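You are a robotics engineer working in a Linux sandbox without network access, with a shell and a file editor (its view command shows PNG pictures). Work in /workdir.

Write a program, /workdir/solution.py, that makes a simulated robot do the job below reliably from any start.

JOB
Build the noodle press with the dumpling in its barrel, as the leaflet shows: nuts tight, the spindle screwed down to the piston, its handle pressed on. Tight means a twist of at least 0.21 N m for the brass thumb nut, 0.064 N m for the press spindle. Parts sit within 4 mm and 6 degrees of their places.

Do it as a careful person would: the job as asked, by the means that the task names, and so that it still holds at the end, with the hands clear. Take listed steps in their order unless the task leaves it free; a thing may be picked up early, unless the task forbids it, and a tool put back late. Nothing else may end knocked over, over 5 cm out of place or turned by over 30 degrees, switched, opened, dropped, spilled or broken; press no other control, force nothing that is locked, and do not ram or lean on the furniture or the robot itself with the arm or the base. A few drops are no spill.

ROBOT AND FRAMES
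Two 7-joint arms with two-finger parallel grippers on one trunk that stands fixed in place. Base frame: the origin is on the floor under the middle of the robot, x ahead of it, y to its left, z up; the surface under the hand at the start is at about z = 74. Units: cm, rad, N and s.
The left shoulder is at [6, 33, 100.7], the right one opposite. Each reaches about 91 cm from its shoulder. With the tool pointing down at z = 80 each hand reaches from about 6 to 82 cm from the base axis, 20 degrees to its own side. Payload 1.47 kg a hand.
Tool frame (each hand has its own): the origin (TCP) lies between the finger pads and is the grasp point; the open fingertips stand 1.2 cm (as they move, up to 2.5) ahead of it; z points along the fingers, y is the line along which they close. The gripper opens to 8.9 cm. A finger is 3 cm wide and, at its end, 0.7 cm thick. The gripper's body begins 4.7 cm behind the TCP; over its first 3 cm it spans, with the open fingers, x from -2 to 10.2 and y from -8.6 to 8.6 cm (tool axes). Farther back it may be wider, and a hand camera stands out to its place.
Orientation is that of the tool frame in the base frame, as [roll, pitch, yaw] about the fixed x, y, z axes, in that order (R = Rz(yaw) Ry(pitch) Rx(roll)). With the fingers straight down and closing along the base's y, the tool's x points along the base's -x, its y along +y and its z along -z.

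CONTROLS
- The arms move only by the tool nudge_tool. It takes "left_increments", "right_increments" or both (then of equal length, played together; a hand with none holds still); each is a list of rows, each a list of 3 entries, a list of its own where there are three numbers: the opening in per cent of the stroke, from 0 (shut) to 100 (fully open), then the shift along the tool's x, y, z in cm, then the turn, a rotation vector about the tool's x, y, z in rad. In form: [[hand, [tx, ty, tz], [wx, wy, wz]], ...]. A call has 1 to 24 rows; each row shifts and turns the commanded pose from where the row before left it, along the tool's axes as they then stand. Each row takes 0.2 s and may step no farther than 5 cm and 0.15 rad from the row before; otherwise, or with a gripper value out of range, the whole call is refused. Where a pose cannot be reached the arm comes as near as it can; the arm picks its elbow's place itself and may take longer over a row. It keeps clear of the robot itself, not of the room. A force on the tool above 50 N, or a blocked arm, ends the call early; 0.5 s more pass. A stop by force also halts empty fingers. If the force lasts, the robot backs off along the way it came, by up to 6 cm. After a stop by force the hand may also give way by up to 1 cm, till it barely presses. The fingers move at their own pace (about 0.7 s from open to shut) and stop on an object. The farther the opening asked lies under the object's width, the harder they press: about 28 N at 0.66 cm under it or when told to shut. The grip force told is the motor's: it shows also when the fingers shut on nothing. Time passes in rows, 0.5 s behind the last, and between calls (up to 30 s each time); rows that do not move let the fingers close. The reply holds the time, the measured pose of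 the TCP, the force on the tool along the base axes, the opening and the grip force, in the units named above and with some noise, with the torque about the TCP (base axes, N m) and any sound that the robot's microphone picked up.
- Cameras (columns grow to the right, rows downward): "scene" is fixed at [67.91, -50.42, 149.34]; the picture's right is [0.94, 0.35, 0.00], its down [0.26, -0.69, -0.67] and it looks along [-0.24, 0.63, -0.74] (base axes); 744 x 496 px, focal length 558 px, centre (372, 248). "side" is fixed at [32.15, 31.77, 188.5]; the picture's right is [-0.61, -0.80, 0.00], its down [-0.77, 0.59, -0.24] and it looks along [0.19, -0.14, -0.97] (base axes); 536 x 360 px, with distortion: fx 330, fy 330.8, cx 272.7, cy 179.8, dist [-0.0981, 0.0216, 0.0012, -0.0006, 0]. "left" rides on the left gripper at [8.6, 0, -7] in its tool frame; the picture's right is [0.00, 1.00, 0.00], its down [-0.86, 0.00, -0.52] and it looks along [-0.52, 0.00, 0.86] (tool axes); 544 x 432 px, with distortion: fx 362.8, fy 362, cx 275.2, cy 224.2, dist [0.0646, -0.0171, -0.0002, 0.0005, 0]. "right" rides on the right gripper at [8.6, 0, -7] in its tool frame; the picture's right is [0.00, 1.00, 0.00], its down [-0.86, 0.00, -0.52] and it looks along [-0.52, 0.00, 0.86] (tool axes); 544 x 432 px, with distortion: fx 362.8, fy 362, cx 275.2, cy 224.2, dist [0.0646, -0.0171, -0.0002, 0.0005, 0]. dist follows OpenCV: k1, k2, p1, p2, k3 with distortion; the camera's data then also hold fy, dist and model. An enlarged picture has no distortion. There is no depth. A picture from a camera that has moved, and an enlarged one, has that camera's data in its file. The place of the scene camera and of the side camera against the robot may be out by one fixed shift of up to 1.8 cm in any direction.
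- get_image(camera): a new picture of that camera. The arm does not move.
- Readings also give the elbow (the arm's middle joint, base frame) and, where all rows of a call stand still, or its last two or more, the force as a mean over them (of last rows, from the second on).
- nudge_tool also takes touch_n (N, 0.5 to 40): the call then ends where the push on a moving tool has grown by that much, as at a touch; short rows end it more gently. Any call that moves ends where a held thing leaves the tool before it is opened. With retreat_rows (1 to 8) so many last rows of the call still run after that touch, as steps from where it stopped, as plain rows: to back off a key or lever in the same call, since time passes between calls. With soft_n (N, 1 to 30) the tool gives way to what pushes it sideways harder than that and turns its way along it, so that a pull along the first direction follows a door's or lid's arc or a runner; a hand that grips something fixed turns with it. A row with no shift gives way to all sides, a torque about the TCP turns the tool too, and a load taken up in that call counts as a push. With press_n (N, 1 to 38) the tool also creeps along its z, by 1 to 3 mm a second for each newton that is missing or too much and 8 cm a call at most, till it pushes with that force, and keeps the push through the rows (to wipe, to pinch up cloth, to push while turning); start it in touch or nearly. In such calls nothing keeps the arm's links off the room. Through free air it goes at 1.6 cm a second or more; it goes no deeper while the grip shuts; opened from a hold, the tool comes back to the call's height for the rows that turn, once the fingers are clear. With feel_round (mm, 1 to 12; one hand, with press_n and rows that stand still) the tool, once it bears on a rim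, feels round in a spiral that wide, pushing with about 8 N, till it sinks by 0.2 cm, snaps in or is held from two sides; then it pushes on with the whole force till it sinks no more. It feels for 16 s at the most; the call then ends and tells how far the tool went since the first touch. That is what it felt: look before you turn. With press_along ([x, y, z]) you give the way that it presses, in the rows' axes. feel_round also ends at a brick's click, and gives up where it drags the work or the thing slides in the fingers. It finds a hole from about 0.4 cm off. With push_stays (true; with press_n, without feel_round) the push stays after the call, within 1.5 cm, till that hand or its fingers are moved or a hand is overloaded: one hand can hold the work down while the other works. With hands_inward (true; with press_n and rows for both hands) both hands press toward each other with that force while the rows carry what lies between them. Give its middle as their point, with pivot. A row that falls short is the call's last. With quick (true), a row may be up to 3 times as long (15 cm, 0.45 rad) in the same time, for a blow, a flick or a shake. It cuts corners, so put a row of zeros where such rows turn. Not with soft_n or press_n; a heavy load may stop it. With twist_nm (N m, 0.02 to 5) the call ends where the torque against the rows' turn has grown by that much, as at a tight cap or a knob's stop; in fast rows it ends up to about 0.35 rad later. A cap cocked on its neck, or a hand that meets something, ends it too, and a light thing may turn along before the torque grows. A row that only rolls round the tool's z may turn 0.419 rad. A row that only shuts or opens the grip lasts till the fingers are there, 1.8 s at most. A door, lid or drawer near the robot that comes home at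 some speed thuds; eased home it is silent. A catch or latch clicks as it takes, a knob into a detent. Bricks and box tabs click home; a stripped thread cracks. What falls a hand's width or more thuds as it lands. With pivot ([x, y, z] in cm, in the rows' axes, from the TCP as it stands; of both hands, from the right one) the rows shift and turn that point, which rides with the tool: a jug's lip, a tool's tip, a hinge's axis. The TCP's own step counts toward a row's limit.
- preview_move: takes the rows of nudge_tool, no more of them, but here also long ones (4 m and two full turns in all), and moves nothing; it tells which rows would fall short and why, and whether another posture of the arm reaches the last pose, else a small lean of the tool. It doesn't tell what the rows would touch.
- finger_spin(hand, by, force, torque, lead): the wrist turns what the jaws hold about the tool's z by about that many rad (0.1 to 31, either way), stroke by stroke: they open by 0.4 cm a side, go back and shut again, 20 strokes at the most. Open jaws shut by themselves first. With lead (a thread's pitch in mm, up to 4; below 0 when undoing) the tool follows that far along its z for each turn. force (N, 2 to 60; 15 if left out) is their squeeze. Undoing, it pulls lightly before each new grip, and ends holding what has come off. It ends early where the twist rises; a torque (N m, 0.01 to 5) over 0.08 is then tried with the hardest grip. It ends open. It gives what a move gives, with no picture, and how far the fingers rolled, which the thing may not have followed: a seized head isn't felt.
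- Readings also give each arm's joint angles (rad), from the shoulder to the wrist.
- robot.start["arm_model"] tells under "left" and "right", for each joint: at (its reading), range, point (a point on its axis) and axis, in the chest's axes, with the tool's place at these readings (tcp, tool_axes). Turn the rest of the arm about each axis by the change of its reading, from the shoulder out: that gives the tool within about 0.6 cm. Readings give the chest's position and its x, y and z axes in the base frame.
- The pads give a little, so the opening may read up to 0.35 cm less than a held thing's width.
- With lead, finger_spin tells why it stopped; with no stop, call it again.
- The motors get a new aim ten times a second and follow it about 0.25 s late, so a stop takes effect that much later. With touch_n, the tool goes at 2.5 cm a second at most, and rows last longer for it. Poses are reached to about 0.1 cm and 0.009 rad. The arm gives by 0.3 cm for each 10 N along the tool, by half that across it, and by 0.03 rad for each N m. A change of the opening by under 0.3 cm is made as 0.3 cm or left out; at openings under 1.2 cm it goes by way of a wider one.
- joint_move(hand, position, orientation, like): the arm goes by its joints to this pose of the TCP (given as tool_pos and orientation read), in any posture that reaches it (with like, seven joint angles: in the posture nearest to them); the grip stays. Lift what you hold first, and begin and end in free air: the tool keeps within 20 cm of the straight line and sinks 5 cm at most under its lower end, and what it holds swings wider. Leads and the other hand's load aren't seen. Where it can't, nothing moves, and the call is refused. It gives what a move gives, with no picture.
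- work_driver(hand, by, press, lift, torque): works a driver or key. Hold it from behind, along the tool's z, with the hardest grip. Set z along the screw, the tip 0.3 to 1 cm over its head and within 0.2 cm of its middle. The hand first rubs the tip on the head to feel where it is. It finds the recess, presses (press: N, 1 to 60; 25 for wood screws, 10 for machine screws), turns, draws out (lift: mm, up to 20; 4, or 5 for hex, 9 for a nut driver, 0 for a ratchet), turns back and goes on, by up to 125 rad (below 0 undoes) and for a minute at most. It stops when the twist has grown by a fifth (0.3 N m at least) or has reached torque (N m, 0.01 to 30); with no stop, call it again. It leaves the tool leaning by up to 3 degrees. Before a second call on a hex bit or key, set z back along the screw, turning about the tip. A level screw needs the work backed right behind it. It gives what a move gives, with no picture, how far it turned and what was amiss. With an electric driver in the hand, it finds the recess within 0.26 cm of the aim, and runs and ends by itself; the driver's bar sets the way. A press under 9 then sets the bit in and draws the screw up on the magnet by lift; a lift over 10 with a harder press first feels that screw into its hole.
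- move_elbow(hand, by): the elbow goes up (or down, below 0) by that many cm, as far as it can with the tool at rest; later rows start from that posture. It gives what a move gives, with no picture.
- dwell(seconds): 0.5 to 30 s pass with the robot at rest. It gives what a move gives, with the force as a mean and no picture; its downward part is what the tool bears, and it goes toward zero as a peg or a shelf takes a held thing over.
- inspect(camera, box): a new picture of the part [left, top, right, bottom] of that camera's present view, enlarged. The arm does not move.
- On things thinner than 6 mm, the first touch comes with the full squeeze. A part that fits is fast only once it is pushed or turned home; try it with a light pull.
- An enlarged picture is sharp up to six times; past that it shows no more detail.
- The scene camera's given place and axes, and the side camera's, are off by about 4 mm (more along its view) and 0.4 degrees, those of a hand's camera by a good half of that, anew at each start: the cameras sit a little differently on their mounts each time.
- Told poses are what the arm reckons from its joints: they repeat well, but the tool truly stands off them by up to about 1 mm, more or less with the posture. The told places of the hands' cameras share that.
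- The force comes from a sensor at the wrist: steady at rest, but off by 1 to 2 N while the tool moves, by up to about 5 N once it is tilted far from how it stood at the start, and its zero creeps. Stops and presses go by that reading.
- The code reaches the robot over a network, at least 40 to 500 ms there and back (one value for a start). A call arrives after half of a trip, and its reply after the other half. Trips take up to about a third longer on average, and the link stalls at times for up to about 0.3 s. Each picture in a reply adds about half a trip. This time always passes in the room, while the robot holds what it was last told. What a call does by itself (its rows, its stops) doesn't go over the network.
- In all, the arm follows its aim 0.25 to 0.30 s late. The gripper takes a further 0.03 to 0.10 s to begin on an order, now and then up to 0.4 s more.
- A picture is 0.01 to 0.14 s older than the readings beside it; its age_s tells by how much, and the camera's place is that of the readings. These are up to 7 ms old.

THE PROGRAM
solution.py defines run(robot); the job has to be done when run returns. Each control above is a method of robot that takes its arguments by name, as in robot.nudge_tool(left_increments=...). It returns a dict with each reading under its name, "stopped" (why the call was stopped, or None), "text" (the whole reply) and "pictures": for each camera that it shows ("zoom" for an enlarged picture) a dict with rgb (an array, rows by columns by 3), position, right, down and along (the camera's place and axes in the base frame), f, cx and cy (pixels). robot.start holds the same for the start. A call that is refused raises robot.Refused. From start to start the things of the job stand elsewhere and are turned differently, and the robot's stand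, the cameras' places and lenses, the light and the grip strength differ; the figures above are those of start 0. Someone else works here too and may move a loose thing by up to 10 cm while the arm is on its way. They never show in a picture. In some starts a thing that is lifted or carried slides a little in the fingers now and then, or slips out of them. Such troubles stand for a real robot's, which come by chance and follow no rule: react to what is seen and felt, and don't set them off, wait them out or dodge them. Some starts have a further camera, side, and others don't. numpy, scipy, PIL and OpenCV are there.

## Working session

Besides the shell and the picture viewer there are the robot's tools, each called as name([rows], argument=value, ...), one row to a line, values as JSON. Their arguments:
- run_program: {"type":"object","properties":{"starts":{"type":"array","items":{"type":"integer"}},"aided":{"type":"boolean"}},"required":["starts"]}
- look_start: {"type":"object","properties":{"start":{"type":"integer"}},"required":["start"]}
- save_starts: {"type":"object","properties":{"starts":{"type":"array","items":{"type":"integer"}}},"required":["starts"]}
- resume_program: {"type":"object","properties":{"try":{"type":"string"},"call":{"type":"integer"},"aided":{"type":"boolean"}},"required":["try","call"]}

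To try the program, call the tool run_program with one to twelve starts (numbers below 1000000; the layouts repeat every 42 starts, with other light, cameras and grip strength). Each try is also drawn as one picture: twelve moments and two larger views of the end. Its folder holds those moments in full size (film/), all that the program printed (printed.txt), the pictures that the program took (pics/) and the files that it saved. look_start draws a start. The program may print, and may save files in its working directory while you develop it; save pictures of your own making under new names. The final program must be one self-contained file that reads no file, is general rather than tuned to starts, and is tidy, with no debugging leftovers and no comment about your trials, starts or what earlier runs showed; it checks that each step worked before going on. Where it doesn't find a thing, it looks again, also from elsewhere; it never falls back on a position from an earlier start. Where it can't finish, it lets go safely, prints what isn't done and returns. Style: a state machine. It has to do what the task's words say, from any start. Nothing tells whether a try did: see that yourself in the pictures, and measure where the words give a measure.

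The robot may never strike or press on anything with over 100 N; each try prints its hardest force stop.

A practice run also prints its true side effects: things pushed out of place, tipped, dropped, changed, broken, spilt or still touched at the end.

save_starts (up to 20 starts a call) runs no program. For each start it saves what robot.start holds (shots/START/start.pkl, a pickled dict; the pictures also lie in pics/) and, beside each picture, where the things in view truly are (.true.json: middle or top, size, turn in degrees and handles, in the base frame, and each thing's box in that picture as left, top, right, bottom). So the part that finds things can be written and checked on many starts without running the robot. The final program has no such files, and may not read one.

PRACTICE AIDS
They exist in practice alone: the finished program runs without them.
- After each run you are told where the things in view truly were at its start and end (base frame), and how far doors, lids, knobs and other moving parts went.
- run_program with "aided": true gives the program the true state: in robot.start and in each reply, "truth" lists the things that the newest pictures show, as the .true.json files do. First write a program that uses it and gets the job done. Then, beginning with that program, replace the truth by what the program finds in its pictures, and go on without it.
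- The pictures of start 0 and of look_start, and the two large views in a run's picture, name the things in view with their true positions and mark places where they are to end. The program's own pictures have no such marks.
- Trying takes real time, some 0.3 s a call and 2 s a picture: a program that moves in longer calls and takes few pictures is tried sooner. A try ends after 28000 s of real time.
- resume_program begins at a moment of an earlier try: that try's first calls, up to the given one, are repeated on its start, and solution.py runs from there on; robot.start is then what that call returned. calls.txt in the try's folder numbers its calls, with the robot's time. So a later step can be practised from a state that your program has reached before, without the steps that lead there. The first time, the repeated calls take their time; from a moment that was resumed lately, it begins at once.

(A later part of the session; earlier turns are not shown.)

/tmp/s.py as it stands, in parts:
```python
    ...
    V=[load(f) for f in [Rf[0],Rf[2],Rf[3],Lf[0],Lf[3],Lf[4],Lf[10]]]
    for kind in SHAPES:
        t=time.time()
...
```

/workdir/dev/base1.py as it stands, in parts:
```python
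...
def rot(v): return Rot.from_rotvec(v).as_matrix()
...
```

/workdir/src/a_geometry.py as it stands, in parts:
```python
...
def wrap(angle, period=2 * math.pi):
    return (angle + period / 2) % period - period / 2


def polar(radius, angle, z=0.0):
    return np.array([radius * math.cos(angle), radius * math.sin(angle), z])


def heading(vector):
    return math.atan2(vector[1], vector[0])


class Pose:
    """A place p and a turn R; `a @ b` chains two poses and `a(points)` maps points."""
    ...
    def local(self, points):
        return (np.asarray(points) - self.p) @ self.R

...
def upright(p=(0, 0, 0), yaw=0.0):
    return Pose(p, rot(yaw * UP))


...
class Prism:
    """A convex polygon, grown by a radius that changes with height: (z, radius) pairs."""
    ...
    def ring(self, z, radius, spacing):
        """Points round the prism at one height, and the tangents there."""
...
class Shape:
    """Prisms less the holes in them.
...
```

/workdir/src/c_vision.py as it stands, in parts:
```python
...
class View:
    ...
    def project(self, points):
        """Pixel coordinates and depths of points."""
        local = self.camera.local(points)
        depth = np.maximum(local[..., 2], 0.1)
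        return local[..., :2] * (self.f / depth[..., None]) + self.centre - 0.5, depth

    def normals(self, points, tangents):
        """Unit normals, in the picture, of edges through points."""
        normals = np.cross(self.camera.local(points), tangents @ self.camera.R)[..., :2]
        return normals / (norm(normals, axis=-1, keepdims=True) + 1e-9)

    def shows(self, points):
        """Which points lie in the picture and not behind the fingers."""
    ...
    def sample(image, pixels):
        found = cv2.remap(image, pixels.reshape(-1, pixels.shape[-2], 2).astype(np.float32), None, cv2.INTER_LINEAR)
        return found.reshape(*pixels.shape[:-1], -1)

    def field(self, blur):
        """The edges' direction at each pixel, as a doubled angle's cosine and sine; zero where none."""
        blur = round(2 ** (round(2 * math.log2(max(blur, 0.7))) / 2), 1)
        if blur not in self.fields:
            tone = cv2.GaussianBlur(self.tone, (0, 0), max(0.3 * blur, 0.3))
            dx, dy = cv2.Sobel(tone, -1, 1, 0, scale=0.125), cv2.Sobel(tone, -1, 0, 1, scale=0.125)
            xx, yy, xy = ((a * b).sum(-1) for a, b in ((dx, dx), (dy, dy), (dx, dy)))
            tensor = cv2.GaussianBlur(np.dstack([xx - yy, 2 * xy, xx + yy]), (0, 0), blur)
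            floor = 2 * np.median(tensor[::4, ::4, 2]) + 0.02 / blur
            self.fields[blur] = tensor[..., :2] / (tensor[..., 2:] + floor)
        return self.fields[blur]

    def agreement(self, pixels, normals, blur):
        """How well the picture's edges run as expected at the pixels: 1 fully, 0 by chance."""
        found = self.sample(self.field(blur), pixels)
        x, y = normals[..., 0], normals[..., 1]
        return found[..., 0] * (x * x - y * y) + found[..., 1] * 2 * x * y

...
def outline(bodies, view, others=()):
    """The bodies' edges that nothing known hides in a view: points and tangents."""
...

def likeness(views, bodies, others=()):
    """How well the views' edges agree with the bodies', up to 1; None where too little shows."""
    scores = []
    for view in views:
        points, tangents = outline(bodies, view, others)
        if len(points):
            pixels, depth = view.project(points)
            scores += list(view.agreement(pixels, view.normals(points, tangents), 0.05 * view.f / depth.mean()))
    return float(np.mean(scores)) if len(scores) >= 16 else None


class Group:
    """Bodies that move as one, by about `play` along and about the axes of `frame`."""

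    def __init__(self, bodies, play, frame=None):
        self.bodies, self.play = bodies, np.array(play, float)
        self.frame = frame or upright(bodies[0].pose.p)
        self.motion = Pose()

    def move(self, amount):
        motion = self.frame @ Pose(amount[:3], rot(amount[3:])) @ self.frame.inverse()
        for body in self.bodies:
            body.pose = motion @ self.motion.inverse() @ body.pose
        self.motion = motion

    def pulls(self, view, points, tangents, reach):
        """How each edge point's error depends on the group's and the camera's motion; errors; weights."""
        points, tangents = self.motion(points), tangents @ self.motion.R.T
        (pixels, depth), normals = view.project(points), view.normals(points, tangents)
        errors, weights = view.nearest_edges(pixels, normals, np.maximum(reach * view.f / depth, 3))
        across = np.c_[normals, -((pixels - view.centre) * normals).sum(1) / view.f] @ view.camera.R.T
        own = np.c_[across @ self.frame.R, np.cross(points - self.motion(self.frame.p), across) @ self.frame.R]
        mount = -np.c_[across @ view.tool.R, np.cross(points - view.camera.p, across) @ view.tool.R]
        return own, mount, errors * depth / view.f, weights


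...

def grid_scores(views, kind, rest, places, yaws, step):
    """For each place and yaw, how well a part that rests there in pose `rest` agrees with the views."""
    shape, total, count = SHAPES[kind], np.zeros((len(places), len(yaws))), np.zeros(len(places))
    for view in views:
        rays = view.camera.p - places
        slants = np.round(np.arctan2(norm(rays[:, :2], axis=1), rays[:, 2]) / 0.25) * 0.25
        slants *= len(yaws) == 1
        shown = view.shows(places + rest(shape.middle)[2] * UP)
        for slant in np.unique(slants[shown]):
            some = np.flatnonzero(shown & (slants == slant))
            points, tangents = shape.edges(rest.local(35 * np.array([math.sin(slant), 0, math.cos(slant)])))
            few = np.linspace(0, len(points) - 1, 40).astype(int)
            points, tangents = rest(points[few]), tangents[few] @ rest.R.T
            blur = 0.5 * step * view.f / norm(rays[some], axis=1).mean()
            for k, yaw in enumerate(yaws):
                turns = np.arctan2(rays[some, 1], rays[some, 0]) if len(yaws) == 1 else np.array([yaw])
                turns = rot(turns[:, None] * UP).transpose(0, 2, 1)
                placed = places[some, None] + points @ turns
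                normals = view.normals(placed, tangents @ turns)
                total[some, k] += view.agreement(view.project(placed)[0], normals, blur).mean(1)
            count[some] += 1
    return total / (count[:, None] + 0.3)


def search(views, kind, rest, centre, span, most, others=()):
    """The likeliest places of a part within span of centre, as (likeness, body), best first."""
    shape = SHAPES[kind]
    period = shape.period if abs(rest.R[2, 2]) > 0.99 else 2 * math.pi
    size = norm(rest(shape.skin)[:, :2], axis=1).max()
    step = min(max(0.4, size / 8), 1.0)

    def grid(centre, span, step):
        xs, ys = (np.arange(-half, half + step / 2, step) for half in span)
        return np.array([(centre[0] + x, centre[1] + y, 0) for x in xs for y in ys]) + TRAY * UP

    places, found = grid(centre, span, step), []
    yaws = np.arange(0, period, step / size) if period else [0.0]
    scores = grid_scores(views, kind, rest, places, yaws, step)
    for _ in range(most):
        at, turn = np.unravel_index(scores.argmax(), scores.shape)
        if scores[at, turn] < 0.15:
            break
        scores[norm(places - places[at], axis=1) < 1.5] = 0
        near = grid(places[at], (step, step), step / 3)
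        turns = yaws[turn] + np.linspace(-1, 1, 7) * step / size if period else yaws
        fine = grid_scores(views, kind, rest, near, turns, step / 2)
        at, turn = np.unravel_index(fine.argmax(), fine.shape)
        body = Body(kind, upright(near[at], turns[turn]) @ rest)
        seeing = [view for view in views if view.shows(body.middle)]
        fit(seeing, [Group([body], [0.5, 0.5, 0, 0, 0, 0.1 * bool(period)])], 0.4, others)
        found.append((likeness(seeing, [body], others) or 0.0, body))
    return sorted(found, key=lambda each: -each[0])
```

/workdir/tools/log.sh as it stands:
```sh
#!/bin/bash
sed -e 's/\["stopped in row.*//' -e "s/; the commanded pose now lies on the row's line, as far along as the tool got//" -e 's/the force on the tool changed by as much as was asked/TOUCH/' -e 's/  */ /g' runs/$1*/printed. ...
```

```bash
cd /workdir && cat dev/t4.py dev/t5.py dev/t6.py dev/t7.py dev/t15.py | cut -c1-260; tools/log.sh 024 | cut -c1-210 | head -30; tools/log.sh 022 | grep spin | cut -c1-330
```

```text
def run(robot):
    L=Arm(robot,'left'); Q=Arm(robot,'right')
    F=np.array([61.2,25,0])
    # dish
    D=np.array([49.5,48.2,0])
    L.go([50,40,100],axes(rad(-90)))
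    R=axes(rad(-90),0,rad(-31.7)); print(R[:,2])
    if R[0,2]<0: R=axes(rad(-90),0,rad(31.7))
    g=np.array([-4.65+0.1,0,75.25])-R[:,2]*2.45
    L.grip(1.3); L.go(D+g-R[:,2]*5,R); L.shot(); L.go(D+g,step=0.5,touch_n=5); L.shot(); L.grip(0); L.wait()
    L.by([0,0,6],step=1); L.wait(); L.shot(); truth(robot,['dish'])
    L.go(F+g+[0,0,6]); L.go(F+g+[0,0,1.5]); L.shot(); down(L,g[2]); truth(robot,['dish'])
    L.grip(1.3); L.by(-R[:,2]*6,step=2); L.shot(); truth(robot,['dish'])
    L.go([45,48,103],axes(rad(70)))
    Q.go([50,-20,108],axes(rad(35),rad(20)))
    for y,fp,dy,ang in ((-8.5,35,0,0),(-1,15,30,120),(6.5,0,60,240)):
        R=axes(rad(fp),rad(45))
        G=np.array([72.2,y,90.0])
        Q.grip(3.0)
        Q.go(G-R[:,2]*7+[0,0,8],R); Q.go(G-R[:,2]*7)
        Q.go(G-R[:,2]*1.0,step=2); Q.grip(0); off=R.T@(G-Q.p)
        Q.by([0,0,4],step=1); Q.by([0,0,8])
        S=F+7.3*np.array([math.cos(rad(ang)),math.sin(rad(ang)),0]); R=axes(rad(fp+dy),rad(45))
        Q.go(S+[0,0,102]-R@off,R)
        Q.go(S+[0,0,93.2]-R@off); Q.fine(S+[0,0,93.2]-R@off)
        down(Q,Q.cp[2]-2.6)
        if Q.p[2]>92.5:
            Q.press(10,feel_round=3,press_along=(R.T@[0,0,-1]).tolist()); Q.wait()
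        Q.press(15,rows=8,press_along=(R.T@[0,0,-1]).tolist())
        Q.grip(3.0); Q.by(-R[:,2]*7,step=2); Q.by([0,0,8])
        truth(robot,['leg'])
    Q.go([50,-20,108],axes(rad(35),rad(20)))
def run(robot):
    L=Arm(robot,'left'); Q=Arm(robot,'right')
    F=np.array([61.2,25,0])
    jm(L,[45,45,105],axes(rad(60)),[-0.3,-0.2,0,2,0,1.3,0.7])
    L.grip(8.89)
    L.aim([61.2,25,95.4],rad(60),20); L.shot()
    L.aim([57.6,31.24,95.4],rad(60),18); L.zoom([57.6,31.24,95.4],36)
    P=np.array([52.4,68.5,0])-pol(1.8,-4)
    L.go([50,50,103],axes(rad(86)))
    L.aim(P+[0,0,75.2],rad(86),24); L.shot()
    L.grip(3.4)
    z=74.5+tip(2.5); G=P+pol(4.0,176)
    L.go(G+[0,0,z+3],axes(rad(86))); L.shot(); L.go(G+[0,0,z],step=0.5,touch_n=5)
    L.grip(0); L.wait(); L.shot()
    L.by([0,0,1],step=0.3); L.wait(); truth(robot,['plate'])
    L.by([0,0,3],step=1); L.wait(); truth(robot,['plate']); L.shot()
    L.go([48,55,101]); L.go(F+pol(3.93,180)+[0,0,100.5],axes(rad(90))); L.wait(); truth(robot,['plate']); L.shot()
def run(robot):
    L=Arm(robot,'left'); Q=Arm(robot,'right')
    F=np.array([61.2,25,0])
    L.cp=F+pol(3.93,180)+[0,0,100.4]; L.cR=axes(rad(90))
    L.go(F+pol(3.93,180)+[0,0,98.7]); L.fine(L.cp); L.shot()
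    down(L,96.8); L.shot(); truth(robot,['plate'])
    if L.p[2]>97.2:
        L.press(8,feel_round=3); L.wait(); truth(robot,['plate'])
    L.go([L.cp[0],L.cp[1],86.6],step=0.5,touch_n=5); L.wait(); L.shot()
    down(L,85.2); truth(robot,['plate','leg']); L.shot()
    L.grip(3.4); L.wait(); truth(robot,['plate','leg']); L.shot()
    L.go([L.cp[0],L.cp[1],101]); truth(robot,['plate','leg'])
def pick(a,P,ztip,w,facing,wo,ask=0,above=10,names=None):
    z=ztip+tip(w); P=np.array([P[0],P[1],0.])
    a.grip(wo); a.go(P+[0,0,z+above],axes(rad(facing))); a.go(P+[0,0,z+3]); a.fine(P+[0,0,z+3]); a.shot(); a.go(P+[0,0,z],step=0.5,touch_n=6)
    a.grip(ask); a.wait(); a.shot(); a.by([0,0,1.5],step=0.5); a.wait(); a.shot()
    return z
def run(robot):
    L=Arm(robot,'left'); Q=Arm(robot,'right')
    F=np.array([61.2,25,0])
    L.go([58,40,102],axes(rad(60)))
    z=pick(L,[60.4,46.3],75.55,6.0,60,8.0); truth(robot,['cup'])
    L.go([60.4,46.3,101]); L.go(F+[0,0,101]); L.go(F+[0,0,z+9.6+1.0]); L.fine(L.cp); L.shot()
    down(L,z+8.0); truth(robot,['cup','plate']); L.shot()
    L.grip(7.2); L.wait(); L.go(F+[0,0,101]); truth(robot,['cup','plate']); L.shot()
    L.go([50,40,103])
    # barrel relay
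    Q.go([60,-18,100],axes(rad(0)))
    z=pick(Q,[62.7,-18],77.6,5.4,0,7.5); truth(robot,['barrel'])
    Q.go([62.7,-18,92]); Q.go([54,4,92]); Q.go([54,4,z+0.8]); down(Q,z-0.5); Q.grip(7.5); Q.go([54,4,100]); Q.go([48,-25,103]); truth(robot,['barrel'])
    L.go([50,20,103],axes(rad(-60))); L.go([54,4,103])
    z=pick(L,[54,4],77.6,5.4,-60,7.5); truth(robot,['barrel'])
    L.go([54,4,102]); L.go(F+[0,0,102]); L.go(F+[0,0,z+85.6-74.4+0.8]); L.fine(L.cp); L.shot()
    down(L,z+8.5); truth(robot,['cup','barrel']); L.shot()
def run(robot):
    L=Arm(robot,'left'); Q=Arm(robot,'right')
    F=np.array([61.2,25,0])
    H=np.array([70.05,48.0,0])
    z=pick(L,H,75.3,2.2,86,4.0,above=8); L.shot()
    L.go([62,48,106]); L.go(F+[0,0,z+100.7-74.4+1.5],axes(rad(90))); L.go(F+[0,0,z+100.7-74.4+0.5]); L.fine(L.cp); L.shot()
    jm(Q,[50,-10,108],axes(rad(35),rad(30)),[0.3,-0.2,0.1,2,0.1,0.8,-0.1])
    Q.aim(F+[0,0,100],rad(50),22,rad(70)); Q.zoom(F+[0,0,100],100)
    down(L,z+99.0-74.4); L.shot(); Q.zoom(F+[0,0,100],100)
    for n in (8,15,22,30,37):
        L.press(n,rows=12); L.wait(); Q.zoom(F+[0,0,100],100)
[1434.6] left grip p [69.79 48.74 84.98] f [ 0.2 0. -0.2] t [0.01 0.03 0. ] w 3.99 g 0.1 
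[1435.5] left go err [-0.03 0.02 -0.13] [-0.002 0.002 -0.002] q [-0.52 0.8 0.45 1.26 -0.35 1.15 1.45] p [70.02 48.02 85.66] f [ 0.1 -0.2 0.1] t [0.04 0.02 0.01] w 3.99 g 0.0 
[1436.5] left go err [0.01 0.03 0.08] [-0.002 0.002 -0.002] q [-0.51 0.86 0.42 1.3 -0.36 1.05 1.46] p [70.06 48.03 80.87] f [0.4 0. 0.4] t [0.01 0.04 0.01] w 3.99 g 0.1 
[1445.1] left fine 5 [0.07 0. 0.01] p [70.12 48. 80.8 ] f [ 0.3 -0.2 0.2] t [0.04 0.05 0. ] w 3.99 g 0.0 
[1447.1] left go err [ 0.01 -0.01 0.01] [-0.002 0.002 -0.002] q [-0.5 0.91 0.39 1.31 -0.37 1. 1.47] p [70.06 47.99 77.8 ] f [0.5 0.1 0.3] t [-0.01 0.08 0.02] w 3.99 g 0.2 
[1448.1] left grip p [70.06 47.97 77.76] f [ 0.8 -0.1 0.2] t [0.01 0.09 0.01] w 2.2 g 27.8 
[1449.2] left mean [0.67, -0.1, 0.03] p [70.06 47.97 77.76] f [ 0.7 -0.1 0. ] t [0. 0.07 0.01] w 2.2 g 28.0 
[1450.5] left go err [-0.02 0.02 -0.01] [0.002 0. 0. ] q [-0.5 0.88 0.4 1.31 -0.36 1.02 1.46] p [70.04 48.01 79.29] f [ 0. -0.3 -0.5] t [0.05 0.01 0. ] w 2.2 g 27.9 
[1451.6] left mean [0.15, -0.29, -0.52] p [70.05 48.01 79.28] f [ 0. -0.2 -0.6] t [0.04 0.01 0. ] w 2.2 g 28.3 
[1454.7] left go err [ 0.12 0.03 -0.01] [0.002 0. 0. ] q [-0.65 0.42 0.53 1.28 -0.21 1.5 1.36] p [ 62.12 48.03 105.99] f [ 0.2 0. -0.8] t [0. 0.04 0.01] w 2.2 g 28.1 
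[1457.3] left go err [0.11 0.15 0.07] [ 0.002 -0.002 0.002] q [-0.38 0.34 0.66 1.42 -0.21 1.45 1.84] p [ 61.31 25.15 105.66] f [ 0.3 0.1 -0.9] t [0. 0.05 0.01] w 2.2 g 27.8 
[1458.9] left go err [0.12 0.03 0.05] [ 0.002 -0.002 0.002] q [-0.38 0.34 0.65 1.45 -0.21 1.43 1.84] p [ 61.32 25.03 104.64] f [ 0.1 -0.1 -1.1] t [0.02 0.02 0.01] w 2.2 g 28.1 
[1467.5] left fine 5 [ 0. 0.07 -0.01] p [ 61.2 25.07 104.58] f [ 0.2 -0.1 -0.9] t [0.02 0.02 0.01] w 2.2 g 27.9 
[1472.1] right jm [ 0.161 -0.321 0.267 2.225 0.255 0.724 -0.323] p [ 50.04 -9.99 108.07] f [-0.5 -0.7 1.7] t [0.04 0. 0.03] w 4.48 g 0.2 
[1474.4] right go err [ 0.09 -0.07 0.15] [-0.001 0. 0.005] q [-0.05 0.63 1.22 1.92 0.78 -0.55 -1.2 ] p [ 54.75 17.13 106.78] f [0.1 0.7 1.8] t [-0.19 0.12 -0.01] w 4.48 g 0.1 
[1478.3] left go err [-0.03 -0.1 1.1 ] [ 0.002 -0.002 0.002] q [-0.38 0.33 0.65 1.49 -0.2 1.39 1.84] p [ 61.17 24.9 103.49] f [ 0.8 -1.8 -1. ] t [0.02 0.05 0.01] w 2.2 g 27.5 stopped in row 15 (left hand): TOUC
[1479.4] left mean [0.89, -1.92, -0.55] p [ 61.17 24.91 103.54] f [ 1.4 -2.4 -0.1] t [-0.05 0.03 0.01] w 2.2 g 28.0 
[1482.8] left press p [ 61.19 24.94 102.93] f [-0.3 -2.4 6.6] t [0.06 0.1 0.01] w 2.2 g 27.9 
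[1483.9] left mean [-0.3, -2.36, 6.66] p [ 61.19 24.94 102.93] f [-0.2 -2.3 6.7] t [0.04 0.11 0.01] w 2.2 g 27.4 
[1487.1] left press p [ 61.19 24.9 102.83] f [-3.4 -1.3 15.3] t [ 0.04 0.27 -0.01] w 2.2 g 27.9 ['heard: snap']
[1488.2] left mean [-3.38, -1.35, 15.19] p [ 61.19 24.9 102.83] f [-3.3 -1.4 15.2] t [ 0.06 0.26 -0.01] w 2.2 g 27.9 
[1491.4] left press p [ 61.22 24.87 102.61] f [-5.9 -0.8 21.3] t [ 0.08 0.32 -0.03] w 2.17 g 28.0 
[1492.5] left mean [-5.84, -0.84, 21.34] p [ 61.22 24.87 102.61] f [-5.9 -1. 21.4] t [ 0.11 0.31 -0.04] w 2.17 g 27.6 
[1495.7] left press p [ 61.22 24.88 102.02] f [-7.4 0.1 29. ] t [ 0.08 0.56 -0.02] w 2.17 g 28.0 
[1496.8] left mean [-7.26, 0.07, 28.89] p [ 61.23 24.88 102.02] f [-7.4 0.2 29. ] t [ 0.07 0.57 -0.02] w 2.17 g 27.8 
[1500.0] left press p [ 61.24 24.87 102.01] f [-9.4 1. 36.3] t [ 0.08 0.78 -0.04] w 2.17 g 28.1 
[1501.1] left mean [-9.47, 0.88, 36.17] p [ 61.24 24.87 102.01] f [-9.4 0.9 36.1] t [ 0.1 0.76 -0.05] w 2.17 g 27.9 
 TRUE press spindle [61.2, 25.0, 98.5] -45.0 0 [94.3, 102.8] [3.0, 3.0, 8.5]
 TRUE press spindle [61.2, 25.0, 98.5] -45.0 0 [94.3, 102.8] [3.0, 3.0, 8.5]
[1302.3] left spin {'by': 6.283, 'lead': 3, 'torque': 0.1, 'force': 15} q [-0.11 0.29 0.31 1.52 -0.09 1.35 -1.89] p [ 61.16 24.95 102.5 ] f [ 0.4 -0.2 0.3] t [0.04 0.05 0.01] w 4.45 g 0.0 ['fingers rolled: 6.283', 'strokes: 3']
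[1329.5] left spin {'by': 6.283, 'lead': 3, 'torque': 0.1, 'force': 15} q [-0.1 0.29 0.29 1.52 -0.09 1.34 -1.89] p [ 61.2 24.97 102.19] f [ 0. 0.1 -0.2] t [-0.01 0.01 0.01] w 4.45 g 0.0 ['fingers rolled: 6.283', 'strokes: 3']
[1356.6] left spin {'by': 6.283, 'lead': 3, 'torque': 0.1, 'force': 15} q [-0.09 0.3 0.28 1.53 -0.08 1.34 -1.9 ] p [ 61.23 24.98 101.8 ] f [ 0.3 0.1 -0.2] t [-0.01 0.05 0.01] w 4.45 g 0.1 ['fingers rolled: 6.283', 'strokes: 3']
```

```bash
cd /workdir && cat > src/b_parts.py <<'E'


# ------------------------------------------------------------------------------- parts

TABLE = 74.0        # height of the table's top
TRAY = 74.4         # height of the trays' floors
RIM = 75.4          # height of the trays' rims
LEG_CIRCLE = 7.2    # from the press's axis to its legs
CORNERS = [polar(LEG_CIRCLE, k * THIRD) for k in range(3)]


def tube(radius, z0, z1, **rest):
    return Prism([(z0, radius), (z1, radius)], **rest)


def square(side):
    return [polar(side / math.sqrt(2), (k + 0.5) * math.pi / 2) for k in range(4)]


SHAPES = {
    "foot": Shape(
        Prism([(0, 9.8), (1.0, 9.8), (1.4, 9.3)]), tube(4.8, 1.4, 1.7), tube(4.42, 1.6, 1.7, hole=True),
        *[tube(1.4, 1.4, 3.2, corners=[c]) for c in CORNERS],
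        *[tube(0, 0.5, 3.2, corners=square(1.02), pose=upright(c, heading(c)), hole=True) for c in CORNERS],
        period=THIRD),
    "dish": Shape(Prism([(0, 4.2), (1.7, 5.2)]), Prism([(0.25, 4.0), (1.7, 5.05)], hole=True)),
    "leg": Shape(
        tube(0, 0, 1.7, corners=square(1.0)), tube(0.83, 1.7, 7.68), Prism([(7.68, 0.39), (19.9, 0.39)])),
    "plate": Shape(
        tube(1.6, 0, 0.8, corners=CORNERS), tube(3.07, 0, 0.8, hole=True),
        *[tube(0.44, 0, 0.8, corners=[c], hole=True) for c in CORNERS], period=THIRD),
    "cup": Shape(tube(3.01, 0, 2.38), tube(3.49, 0.8, 1.0), tube(2.74, 0.42, 2.38, hole=True)),
    "barrel": Shape(tube(2.68, 0, 6.18), tube(2.39, 0, 6.18, hole=True)),
    "dumpling": Shape(
        Prism([(0, 1.3), (0.1, 1.7), (0.4, 2.0), (0.8, 2.1), (2.6, 2.1), (3.0, 2.0), (3.3, 1.7), (3.4, 1.3)]),
        smooth=True),
    "piston": Shape(tube(2.3, 0, 1.2), tube(0.79, 1.2, 5.15)),
    "sleeve": Shape(tube(0.79, 0, 9.48), tube(0.44, 0, 9.48, hole=True)),
    "yoke": Shape(
        *[tube(1.25, 0, 0.8, corners=[(0, 0, 0), c]) for c in CORNERS], tube(1.68, 0, 1.95),
        tube(0.7, 0, 1.95, hole=True), *[tube(0.44, 0, 0.8, corners=[c], hole=True) for c in CORNERS],
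        period=THIRD),
    "nut": Shape(tube(1.35, 0, 1.38), tube(0.41, 0, 1.38, hole=True)),
    "spindle": Shape(tube(0.65, 0, 6.05), tube(1.46, 6.05, 7.25), tube(0.49, 7.25, 8.5)),
    "handle": Shape(
        tube(1.08, 0, 2.47),
        *[tube(radius, start, end, pose=Pose(1.75 * UP, rot([side * math.pi / 2, 0, 0])))
          for side in (-1, 1) for radius, start, end in ((0.37, 0.5, 3.1), (0.78, 3.0, 7.5))],
        period=math.pi),
    "holder": Shape(tube(1.3, 0, 2.0)),
}


@dataclass(eq=False)
class Body:
    """A part and where it is believed to be."""
    kind: str
    pose: Pose

    @property
    def shape(self):
        return SHAPES[self.kind]

    @property
    def middle(self):
        return self.pose(self.shape.middle)

    @property
    def top(self):
        return self.pose(self.shape.height * UP)

    @property
    def skin(self):
        return self.pose(self.shape.skin)


@dataclass
class Thread:
    home: float     # height of the part's underside above the table when it is tight
    pitch: float
    twist: float    # what it is tightened to


@dataclass
class Step:
    """One picture of the leaflet."""
    kind: str
    guide: str              # the part that it goes on or in
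    seat: float             # height of its underside above the table where it is let go
    entry: float            # how far it slides along its guide on the way there
    width: float            # between the pads
    opening: float          # of the fingers as they come and go
    tips: float             # height of the lowest fingertip above its underside
    leans: tuple = (0,)     # of the hand that holds it, in degrees
    push: float = 8.0       # that seats it
    count: int = 1
    thread: Thread = None


LEAFLET = [
    Step("dish", "foot", 1.4, 0.6, 0.15, 1.4, 0.85, push=4),
    Step("leg", "foot", 1.5, 1.7, 0.8, 3.0, 13.7, (0, 15, 30, 40), push=14, count=3),
    Step("plate", "leg", 9.2, 12.2, 2.54, 3.5, 0.15),
    Step("cup", "plate", 9.2, 0.8, 6.04, 7.8, 1.15, (0, 15, -15)),
    Step("barrel", "cup", 9.6, 2.0, 5.35, 7.3, 3.2, (0, 15, -15, 30)),
    Step("dumpling", "barrel", 14.2, 1.6, 4.2, 5.8, 1.8, (0, 15, -15, 30), push=0),
    Step("piston", "barrel", 13.0, 2.8, 1.6, 3.5, 3.1, (0, 15, -15, 25), push=3),
    Step("sleeve", "leg", 10.0, 11.4, 1.58, 3.5, 6.0, (0, 15, 30, 40), count=3),
    Step("yoke", "leg", 19.5, 1.9, 3.38, 5.0, 0.95, (0, 8, -8)),
    Step("nut", "leg", 21.0, 0.4, 2.77, 4.4, 0.3, (0, 10, -10, 20), push=4, count=3,
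         thread=Thread(20.3, 0.125, 0.33)),
    Step("spindle", "yoke", 20.3, 1.2, 2.89, 4.6, 5.0, (0, 15, 30, 40), push=4,
         thread=Thread(18.2, 0.35, 0.2)),
    Step("handle", "spindle", 25.5, 1.2, 2.2, 4.0, 0.9, (0, 10, -10, 20, -20), push=19),
]
STEPS = {step.kind: step for step in LEAFLET}
E
python3 - <<'E'
s=open('/workdir/src/c_vision.py').read()
a=s.index('def likeness('); b=s.index('class Group:')
s=s[:a]+'''def balance(normals):
    """Weights that let edges of all directions count alike, so that mere stripes score nothing."""
    sector = (np.arctan2(normals[:, 1], normals[:, 0]) * 4 / math.pi).round().astype(int) % 4
    weights = 1 / (np.bincount(sector)[sector] + 4)
    return weights / weights.sum()


def likeness(views, bodies, others=()):
    """How well the views' edges agree with the bodies', up to 1; None where too little shows."""
    scores = []
    for view in views:
        points, tangents = outline(bodies, view, others)
        if len(points) >= 16:
            (pixels, depth), normals = view.project(points), view.normals(points, tangents)
            scores.append(view.agreement(pixels, normals, 0.05 * view.f / depth.mean()) @ balance(normals))
    return float(np.mean(scores)) if scores else None


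'''+s[b:]
s=s.replace('''            few = np.linspace(0, len(points) - 1, 40).astype(int)
            points, tangents = rest(points[few]), tangents[few] @ rest.R.T
''','''            points, tangents = rest(points), tangents @ rest.R.T
            weights = balance(tangents @ rot([0, slant, 0]))
            few = np.searchsorted(np.cumsum(weights), (np.arange(40) + 0.5) / 40)
            points, tangents = points[few], tangents[few]
''')
s=s.replace("if scores[at, turn] < 0.15:","if scores[at, turn] < 0.08:")
s=s.replace('''    def field(self, blur):''','''    def colours(self, points):
        return self.sample(self.rgb, self.project(points)[0])

    def field(self, blur):''')
s=s.replace('''def grid_scores(''','''def grid(centre, span, step, z):
    """Level points within span of centre, as rows by columns."""
    xs, ys = (middle + np.arange(-half, half + step / 2, step) for middle, half in zip(centre, span))
    return np.stack(np.broadcast_arrays(xs[:, None], ys, z), -1)


def grid_scores(''')
a=s.index('    def grid(centre, span, step):'); b=s.index('    places, found = ')
s=s[:a]+s[b:]
s=s.replace("places, found = grid(centre, span, step), []","places, found = grid(centre, span, step, TRAY).reshape(-1, 3), []").replace("near = grid(places[at], (step, step), step / 3)","near = grid(places[at], (step, step), step / 3, TRAY).reshape(-1, 3)")
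s=s.replace('''        found.append((likeness(seeing, [body], others) or 0.0, body))
''','''        if kind != "dumpling" or is_pale(seeing, body):
            found.append((likeness(seeing, [body], others) or 0.0, body))
''')
s=s.replace('''def search(views''','''def is_pale(views, body):
    spots = body.middle + [polar(1.2, angle, 1.2) for angle in range(6)]
    red, _, blue = np.median([view.colours(spots) for view in views] or np.zeros((1, 1, 3)), (0, 1))
    return red > 80 and 0.62 * red < blue < 1.25 * red


def search(views''')
s+='''

class Tray:
    """The rectangle of a blue tray."""

    def __init__(self, corners):
        self.pose = upright([*corners.mean(0), 0], wrap(heading(corners[1] - corners[0]), math.pi / 2))
        self.half = np.abs(self.pose.local(np.c_[corners, np.zeros(4)])).mean(0)[:2]
        x, y = self.half - 0.45
        self.rim = self.pose(tube(0, 0, 0, corners=[(x, y), (-x, y), (-x, -y), (x, -y)]).ring(RIM, 0, 0.5)[0])

    def depth(self, points):
        """How far inside the tray points lie."""
        return (self.half - np.abs(self.pose.local(points)[..., :2])).min(-1)


def find_trays(views, centre, span):
    places = grid(centre, span, 0.3, (TRAY + RIM) / 2)
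    votes = np.zeros(places.shape[:2])
    for view in views:
        red, _, blue = np.moveaxis(view.colours(places), -1, 0)
        votes += view.shows(places) * np.where(blue > 1.25 * red + 5, 1, -1)
    mask = cv2.morphologyEx((votes > 0).astype(np.uint8), cv2.MORPH_OPEN, np.ones((7, 7), np.uint8))
    trays = []
    for contour in cv2.findContours(mask, cv2.RETR_EXTERNAL, cv2.CHAIN_APPROX_NONE)[0]:
        if cv2.contourArea(contour) * 0.3 ** 2 > 300:
            points = places[contour[:, 0, 1], contour[:, 0, 0], :2]
            trays.append(Tray(cv2.boxPoints(cv2.minAreaRect(points.astype(np.float32))).astype(float)))
    return trays
'''
open('/workdir/src/c_vision.py','w').write(s)
E
sed -i "s/for kind in SHAPES:/for kind in list(SHAPES)[:-1]:/; s/^    for kind in list/    t=time.time(); print([(x.pose.p.round(1),round(math.degrees(x.pose.yaw),1),x.half) for x in find_trays(V,(54,18),(36,70))],time.time()-t)\n    for kind in list/" /tmp/s.py; python3 /tmp/s.py 027_start14 027_start3 027_start25 027_start31 026_start4 | cut -c1-190
```

```text
[(array([54.8, 46.4,  0. ]), 0.0, array([16.65, 19.5 ])), (array([ 54.8, -16.3,   0. ]), 0.0, array([16.95, 19.5 ]))] 0.8817086219787598
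foot     3.1s  0.59 foot 0.15 | 0.24 plate 0.39 | 0.20 dish 1.00 | 0.14 [45. 54.] 2.55
dish     0.8s  0.74 dish 0.15 | 0.60 dish 0.50 | 0.34 dish 0.79 | 0.27 [44. 54.] 3.38
leg      1.2s  0.50 leg 0.44 | 0.41 leg 0.30 | 0.40 leg 0.37 | 0.38 [64. 15.] 7.56 | 0.17 [53. 21.] 7.07 | 0.09 [57. 49.] 8.16
plate    1.8s  0.84 plate 1.58 | 0.29 cup 0.45 | 0.28 dumpling 0.87 | 0.19 piston 0.19
cup      1.1s  0.71 cup 0.14 | 0.59 plate 1.72 | 0.39 [80. -1.] 12.85 | 0.32 piston 0.48
barrel   1.0s  0.84 barrel 0.13 | 0.46 plate 1.54 | 0.41 [34. 33.] 11.55 | 0.33 plate 0.89
dumpling 1.0s  0.87 dumpling 0.07
piston   1.0s  0.79 piston 0.17 | 0.45 dumpling 0.13 | 0.40 plate 1.08 | 0.36 cup 0.31
sleeve   1.1s  0.72 sleeve 0.16 | 0.65 sleeve 0.39 | 0.58 sleeve 0.27 | 0.35 [79. 12.] 19.25 | 0.31 [81. 32.] 24.09 | 0.30 [77.  8.] 15.61
yoke     1.6s  0.75 yoke 1.72 | 0.21 [ 42. -18.] 7.27 | 0.10 [ 72. -45.] 22.12 | -0.03 [ 67. -44.] 18.98
nut      1.2s  0.81 [ 42. -18.] 7.12 | 0.76 nut 0.28 | 0.75 nut 0.38 | 0.54 [57. 62.] 8.03 | 0.53 [57. 49.] 8.12 | 0.40 yoke 1.44
spindle  1.0s  0.40 [ 67. -28.] 9.43 | 0.31 [72. 22.] 16.84 | 0.24 [57. 49.] 8.34 | 0.23 barrel 1.51
handle   2.3s  0.34 [66. 36.] 9.72 | 0.18 yoke 1.82 | -0.00 [ 77. -44.] 24.89 | -0.06 [ 82. -44.] 29.15
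[(array([59.7, -6.7,  0. ]), -1.1, array([17.175, 19.672])), (array([59.3, 57.3,  0. ]), -2.0, array([16.935, 19.288]))] 0.8164412975311279
foot     3.1s  0.50 foot 0.34 | 0.22 dish 1.28 | 0.22 plate 0.41 | 0.21 dish 0.68
dish     0.9s  0.70 dish 0.17 | 0.68 dish 0.26 | 0.67 dish 0.42 | 0.26 [48. 66.] 3.47
leg      1.3s  0.29 [69. 25.] 7.61 | 0.29 [82. 25.] 21.10 | 0.28 [62. 59.] 8.55 | 0.25 leg 0.10 | 0.25 leg 0.25 | 0.23 [82. 19.] 15.50
plate    2.3s  0.79 plate 1.59 | 0.37 cup 1.03 | 0.29 cup 0.31 | 0.14 dish 0.67
cup      1.4s  0.72 cup 0.14 | 0.63 cup 0.62 | 0.55 plate 1.57 | 0.52 [85.  9.] 12.74
barrel   1.0s  0.79 barrel 0.15 | 0.42 plate 1.25 | 0.40 [36. 48.] 13.65 | 0.28 [48. 72.] 6.16
dumpling 1.4s  0.74 dumpling 0.21
piston   1.0s  0.60 piston 0.17 | 0.37 plate 1.17 | 0.36 dumpling 0.10 | 0.35 cup 0.38
sleeve   1.1s  0.53 sleeve 0.12 | 0.53 sleeve 0.10 | 0.45 sleeve 0.14 | 0.38 [81. 19.] 15.47 | 0.26 [82. 12.] 11.54 | 0.25 [83. 33.] 23.72
yoke     1.8s  0.64 yoke 1.61 | 0.07 [ 74. -35.] 20.84 | 0.01 [ 71. -34.] 17.69 | -0.03 [ 76. -35.] 21.84
nut      1.4s  0.64 nut 0.21 | 0.61 [47. -9.] 6.97 | 0.60 nut 0.24 | 0.53 [62. 60.] 8.31 | 0.47 [62. 73.] 8.12 | 0.34 yoke 1.70
spindle  1.1s  0.33 [65. 65.] 2.51 | 0.28 [62. 60.] 8.23 | 0.26 [ 72. -18.] 9.37 | 0.24 barrel 1.49
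handle   2.5s  0.42 [71. 47.] 9.90 | 0.19 [82. 17.] 14.95 | 0.16 yoke 1.30 | -0.07 [ 81. -34.] 24.29
[(array([ 64.7, -21.6,   0. ]), 0.0, array([16.95, 19.65])), (array([64.8, 44. ,  0. ]), 2.0, array([16.897, 19.421]))] 0.6864633560180664
foot     3.6s  0.42 foot 0.09 | 0.23 dish 1.09 | 0.21 plate 0.06 | 0.20 dish 1.14
dish     0.8s  0.84 dish 0.13 | 0.78 dish 0.13 | 0.35 cup 0.79 | 0.35 dish 1.27
leg      1.2s  0.40 [31.  3.] 24.43 | 0.34 [32.  3.] 23.13 | 0.34 leg 0.11 | 0.34 leg 0.03 | 0.33 leg 0.05 | 0.22 [74. 10.] 7.76
plate    1.8s  0.89 plate 1.85 | 0.44 cup 0.73 | 0.22 dumpling 1.09 | 0.18 piston 0.62
cup      1.0s  0.84 cup 0.26 | 0.65 cup 0.30 | 0.53 plate 1.49 | 0.28 piston 0.36
barrel   0.9s  0.82 barrel 0.04 | 0.43 plate 1.45 | 0.33 plate 1.35 | 0.32 cup 0.56
dumpling 0.9s  0.91 dumpling 0.25
piston   0.9s  0.69 piston 0.18 | 0.45 cup 0.35 | 0.45 dumpling 0.23 | 0.38 plate 1.10
sleeve   1.0s  0.74 sleeve 0.20 | 0.68 sleeve 0.20 | 0.63 sleeve 0.15 | 0.46 [32.  3.] 23.09 | 0.28 [82. 10.] 16.17 | 0.19 [67. 56.] 6.22
yoke     2.3s  0.81 [70. 53.] 2.03 | 0.17 [ 52. -23.] 7.28 | 0.16 nut 0.35 | 0.07 [81. 13.] 15.58
nut      2.3s  0.72 nut 0.10 | 0.72 [ 52. -24.] 7.16 | 0.71 nut 0.10 | 0.54 [67. 59.] 8.37 | 0.50 [77. 54.] 4.85 | 0.39 yoke 1.91
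spindle  1.4s  0.40 [ 77. -33.] 9.39 | 0.29 [67. 46.] 8.55 | 0.22 barrel 1.35 | 0.22 [74. 10.] 7.42
handle   2.5s  0.47 [77. 34.] 9.77 | 0.29 [32.  3.] 22.73 | 0.22 yoke 1.70 | 0.03 [84. 16.] 19.03
[(array([49.4, 42.7,  0. ]), 2.0, array([16.831, 19.504])), (array([ 49.5, -21.4,   0. ]), 0.0, array([16.8, 19.5]))] 0.6950974464416504
foot     2.7s  0.41 foot 0.22 | 0.21 plate 0.55 | 0.18 dish 1.15 | 0.13 [39. 50.] 2.44
dish     0.7s  0.74 dish 0.36 | 0.41 [41. 32.] 2.09 | 0.29 [38. 52.] 3.61 | 0.28 [38. 50.] 3.70
leg      1.0s  0.34 [78. -0.] 18.15 | 0.32 [74.  2.] 15.43 | 0.31 [73. -0.] 13.85 | 0.29 leg 0.12 | 0.22 leg 0.40 | -0.10 [58. 10.] 7.13
plate    1.7s  0.74 [39. 51.] 2.24 | 0.35 cup 0.38 | 0.22 dumpling 0.91 | 0.14 piston 0.09
cup      1.0s  0.74 cup 0.38 | 0.61 [39. 51.] 2.13 | 0.37 [42. 33.] 2.81 | 0.33 piston 0.43
barrel   0.9s  0.66 barrel 0.05 | 0.46 plate 1.86 | 0.34 [80. -1.] 19.33 | 0.33 plate 0.64
dumpling 1.0s  0.65 dumpling 0.49
piston   0.9s  0.62 piston 0.20 | 0.49 dumpling 0.44 | 0.41 plate 1.47 | 0.36 cup 0.70
sleeve   0.9s  0.53 sleeve 0.29 | 0.43 sleeve 0.12 | 0.41 [72.  3.] 14.54 | 0.35 [76.  1.] 16.51 | 0.33 [73. -8.] 11.16 | 0.30 sleeve 0.41
yoke     1.7s  0.62 yoke 1.64 | 0.21 [51. 58.] 8.28 | 0.13 nut 0.32 | 0.07 [ 40. -38.] 5.12
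nut      1.0s  0.61 [ 37. -23.] 7.34 | 0.59 nut 0.36 | 0.55 nut 0.52 | 0.45 yoke 1.67 | 0.40 [51. 58.] 8.68 | 0.34 [47. 52.] 5.89
spindle  0.9s  0.26 [79. -1.] 17.95 | 0.22 [59. 10.] 7.82 | 0.17 [52. 46.] 7.80 | 0.09 [74. -8.] 11.37
handle   2.2s  0.30 [61. 33.] 9.65 | 0.24 yoke 1.93 | 0.05 [ 84. -11.] 22.17 | 0.03 [29. 28.] 12.61
[(array([50.3, 57.9,  0. ]), 0.7, array([16.851, 19.502])), (array([49.5, -6.5,  0. ]), 0.0, array([16.8 , 19.35]))] 0.7850828170776367
foot     3.0s  0.52 foot 0.40 | 0.22 plate 0.49 | 0.22 dish 1.48 | 0.20 dish 0.84
dish     0.8s  0.77 dish 0.42 | 0.37 dish 1.26 | 0.36 dish 1.26 | 0.35 dish 1.19
leg      1.2s  0.54 leg 0.17 | 0.48 leg 0.19 | 0.47 leg 0.18 | 0.38 [59. 25.] 7.67 | 0.28 [53. 60.] 8.47 | 0.17 [73.  7.] 11.02
plate    1.9s  0.78 plate 1.81 | 0.38 cup 0.24 | 0.34 cup 1.06 | 0.22 dish 0.80
cup      1.0s  0.77 cup 0.55 | 0.58 plate 1.72 | 0.53 [74.  7.] 12.03 | 0.46 [73.  7.] 10.41
barrel   1.0s  0.83 barrel 0.10 | 0.45 plate 1.64 | 0.31 cup 1.64 | 0.27 [38. 72.] 6.54
dumpling 1.0s  0.86 dumpling 0.03
piston   1.0s  0.82 piston 0.10 | 0.44 dumpling 0.24 | 0.40 cup 0.55 | 0.37 plate 1.11
sleeve   1.0s  0.75 sleeve 0.14 | 0.67 sleeve 0.14 | 0.66 sleeve 0.13 | 0.43 [72. 36.] 21.95 | 0.43 [71. 17.] 14.14 | 0.33 [71.  3.] 9.13
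yoke     1.6s  0.58 yoke 1.52 | 0.06 [ 64. -34.] 19.18 | -0.02 [ 70. -34.] 23.64 | -0.04 [ 66. -34.] 20.56
nut      1.0s  0.83 [37. -9.] 7.03 | 0.72 nut 0.11 | 0.71 nut 0.10 | 0.45 leg 0.22 | 0.41 [48. 19.] 6.98 | 0.36 [48. 31.] 7.36
spindle  0.9s  0.40 [ 62. -18.] 9.32 | 0.29 [56. 66.] 2.28 | 0.23 barrel 1.39 | 0.23 [53. 61.] 7.93
handle   2.2s  0.36 [62. 48.] 9.92 | 0.26 [37. -8.] 6.74 | 0.24 [29. 39.] 14.14 | 0.06 [71. 31.] 20.33
```

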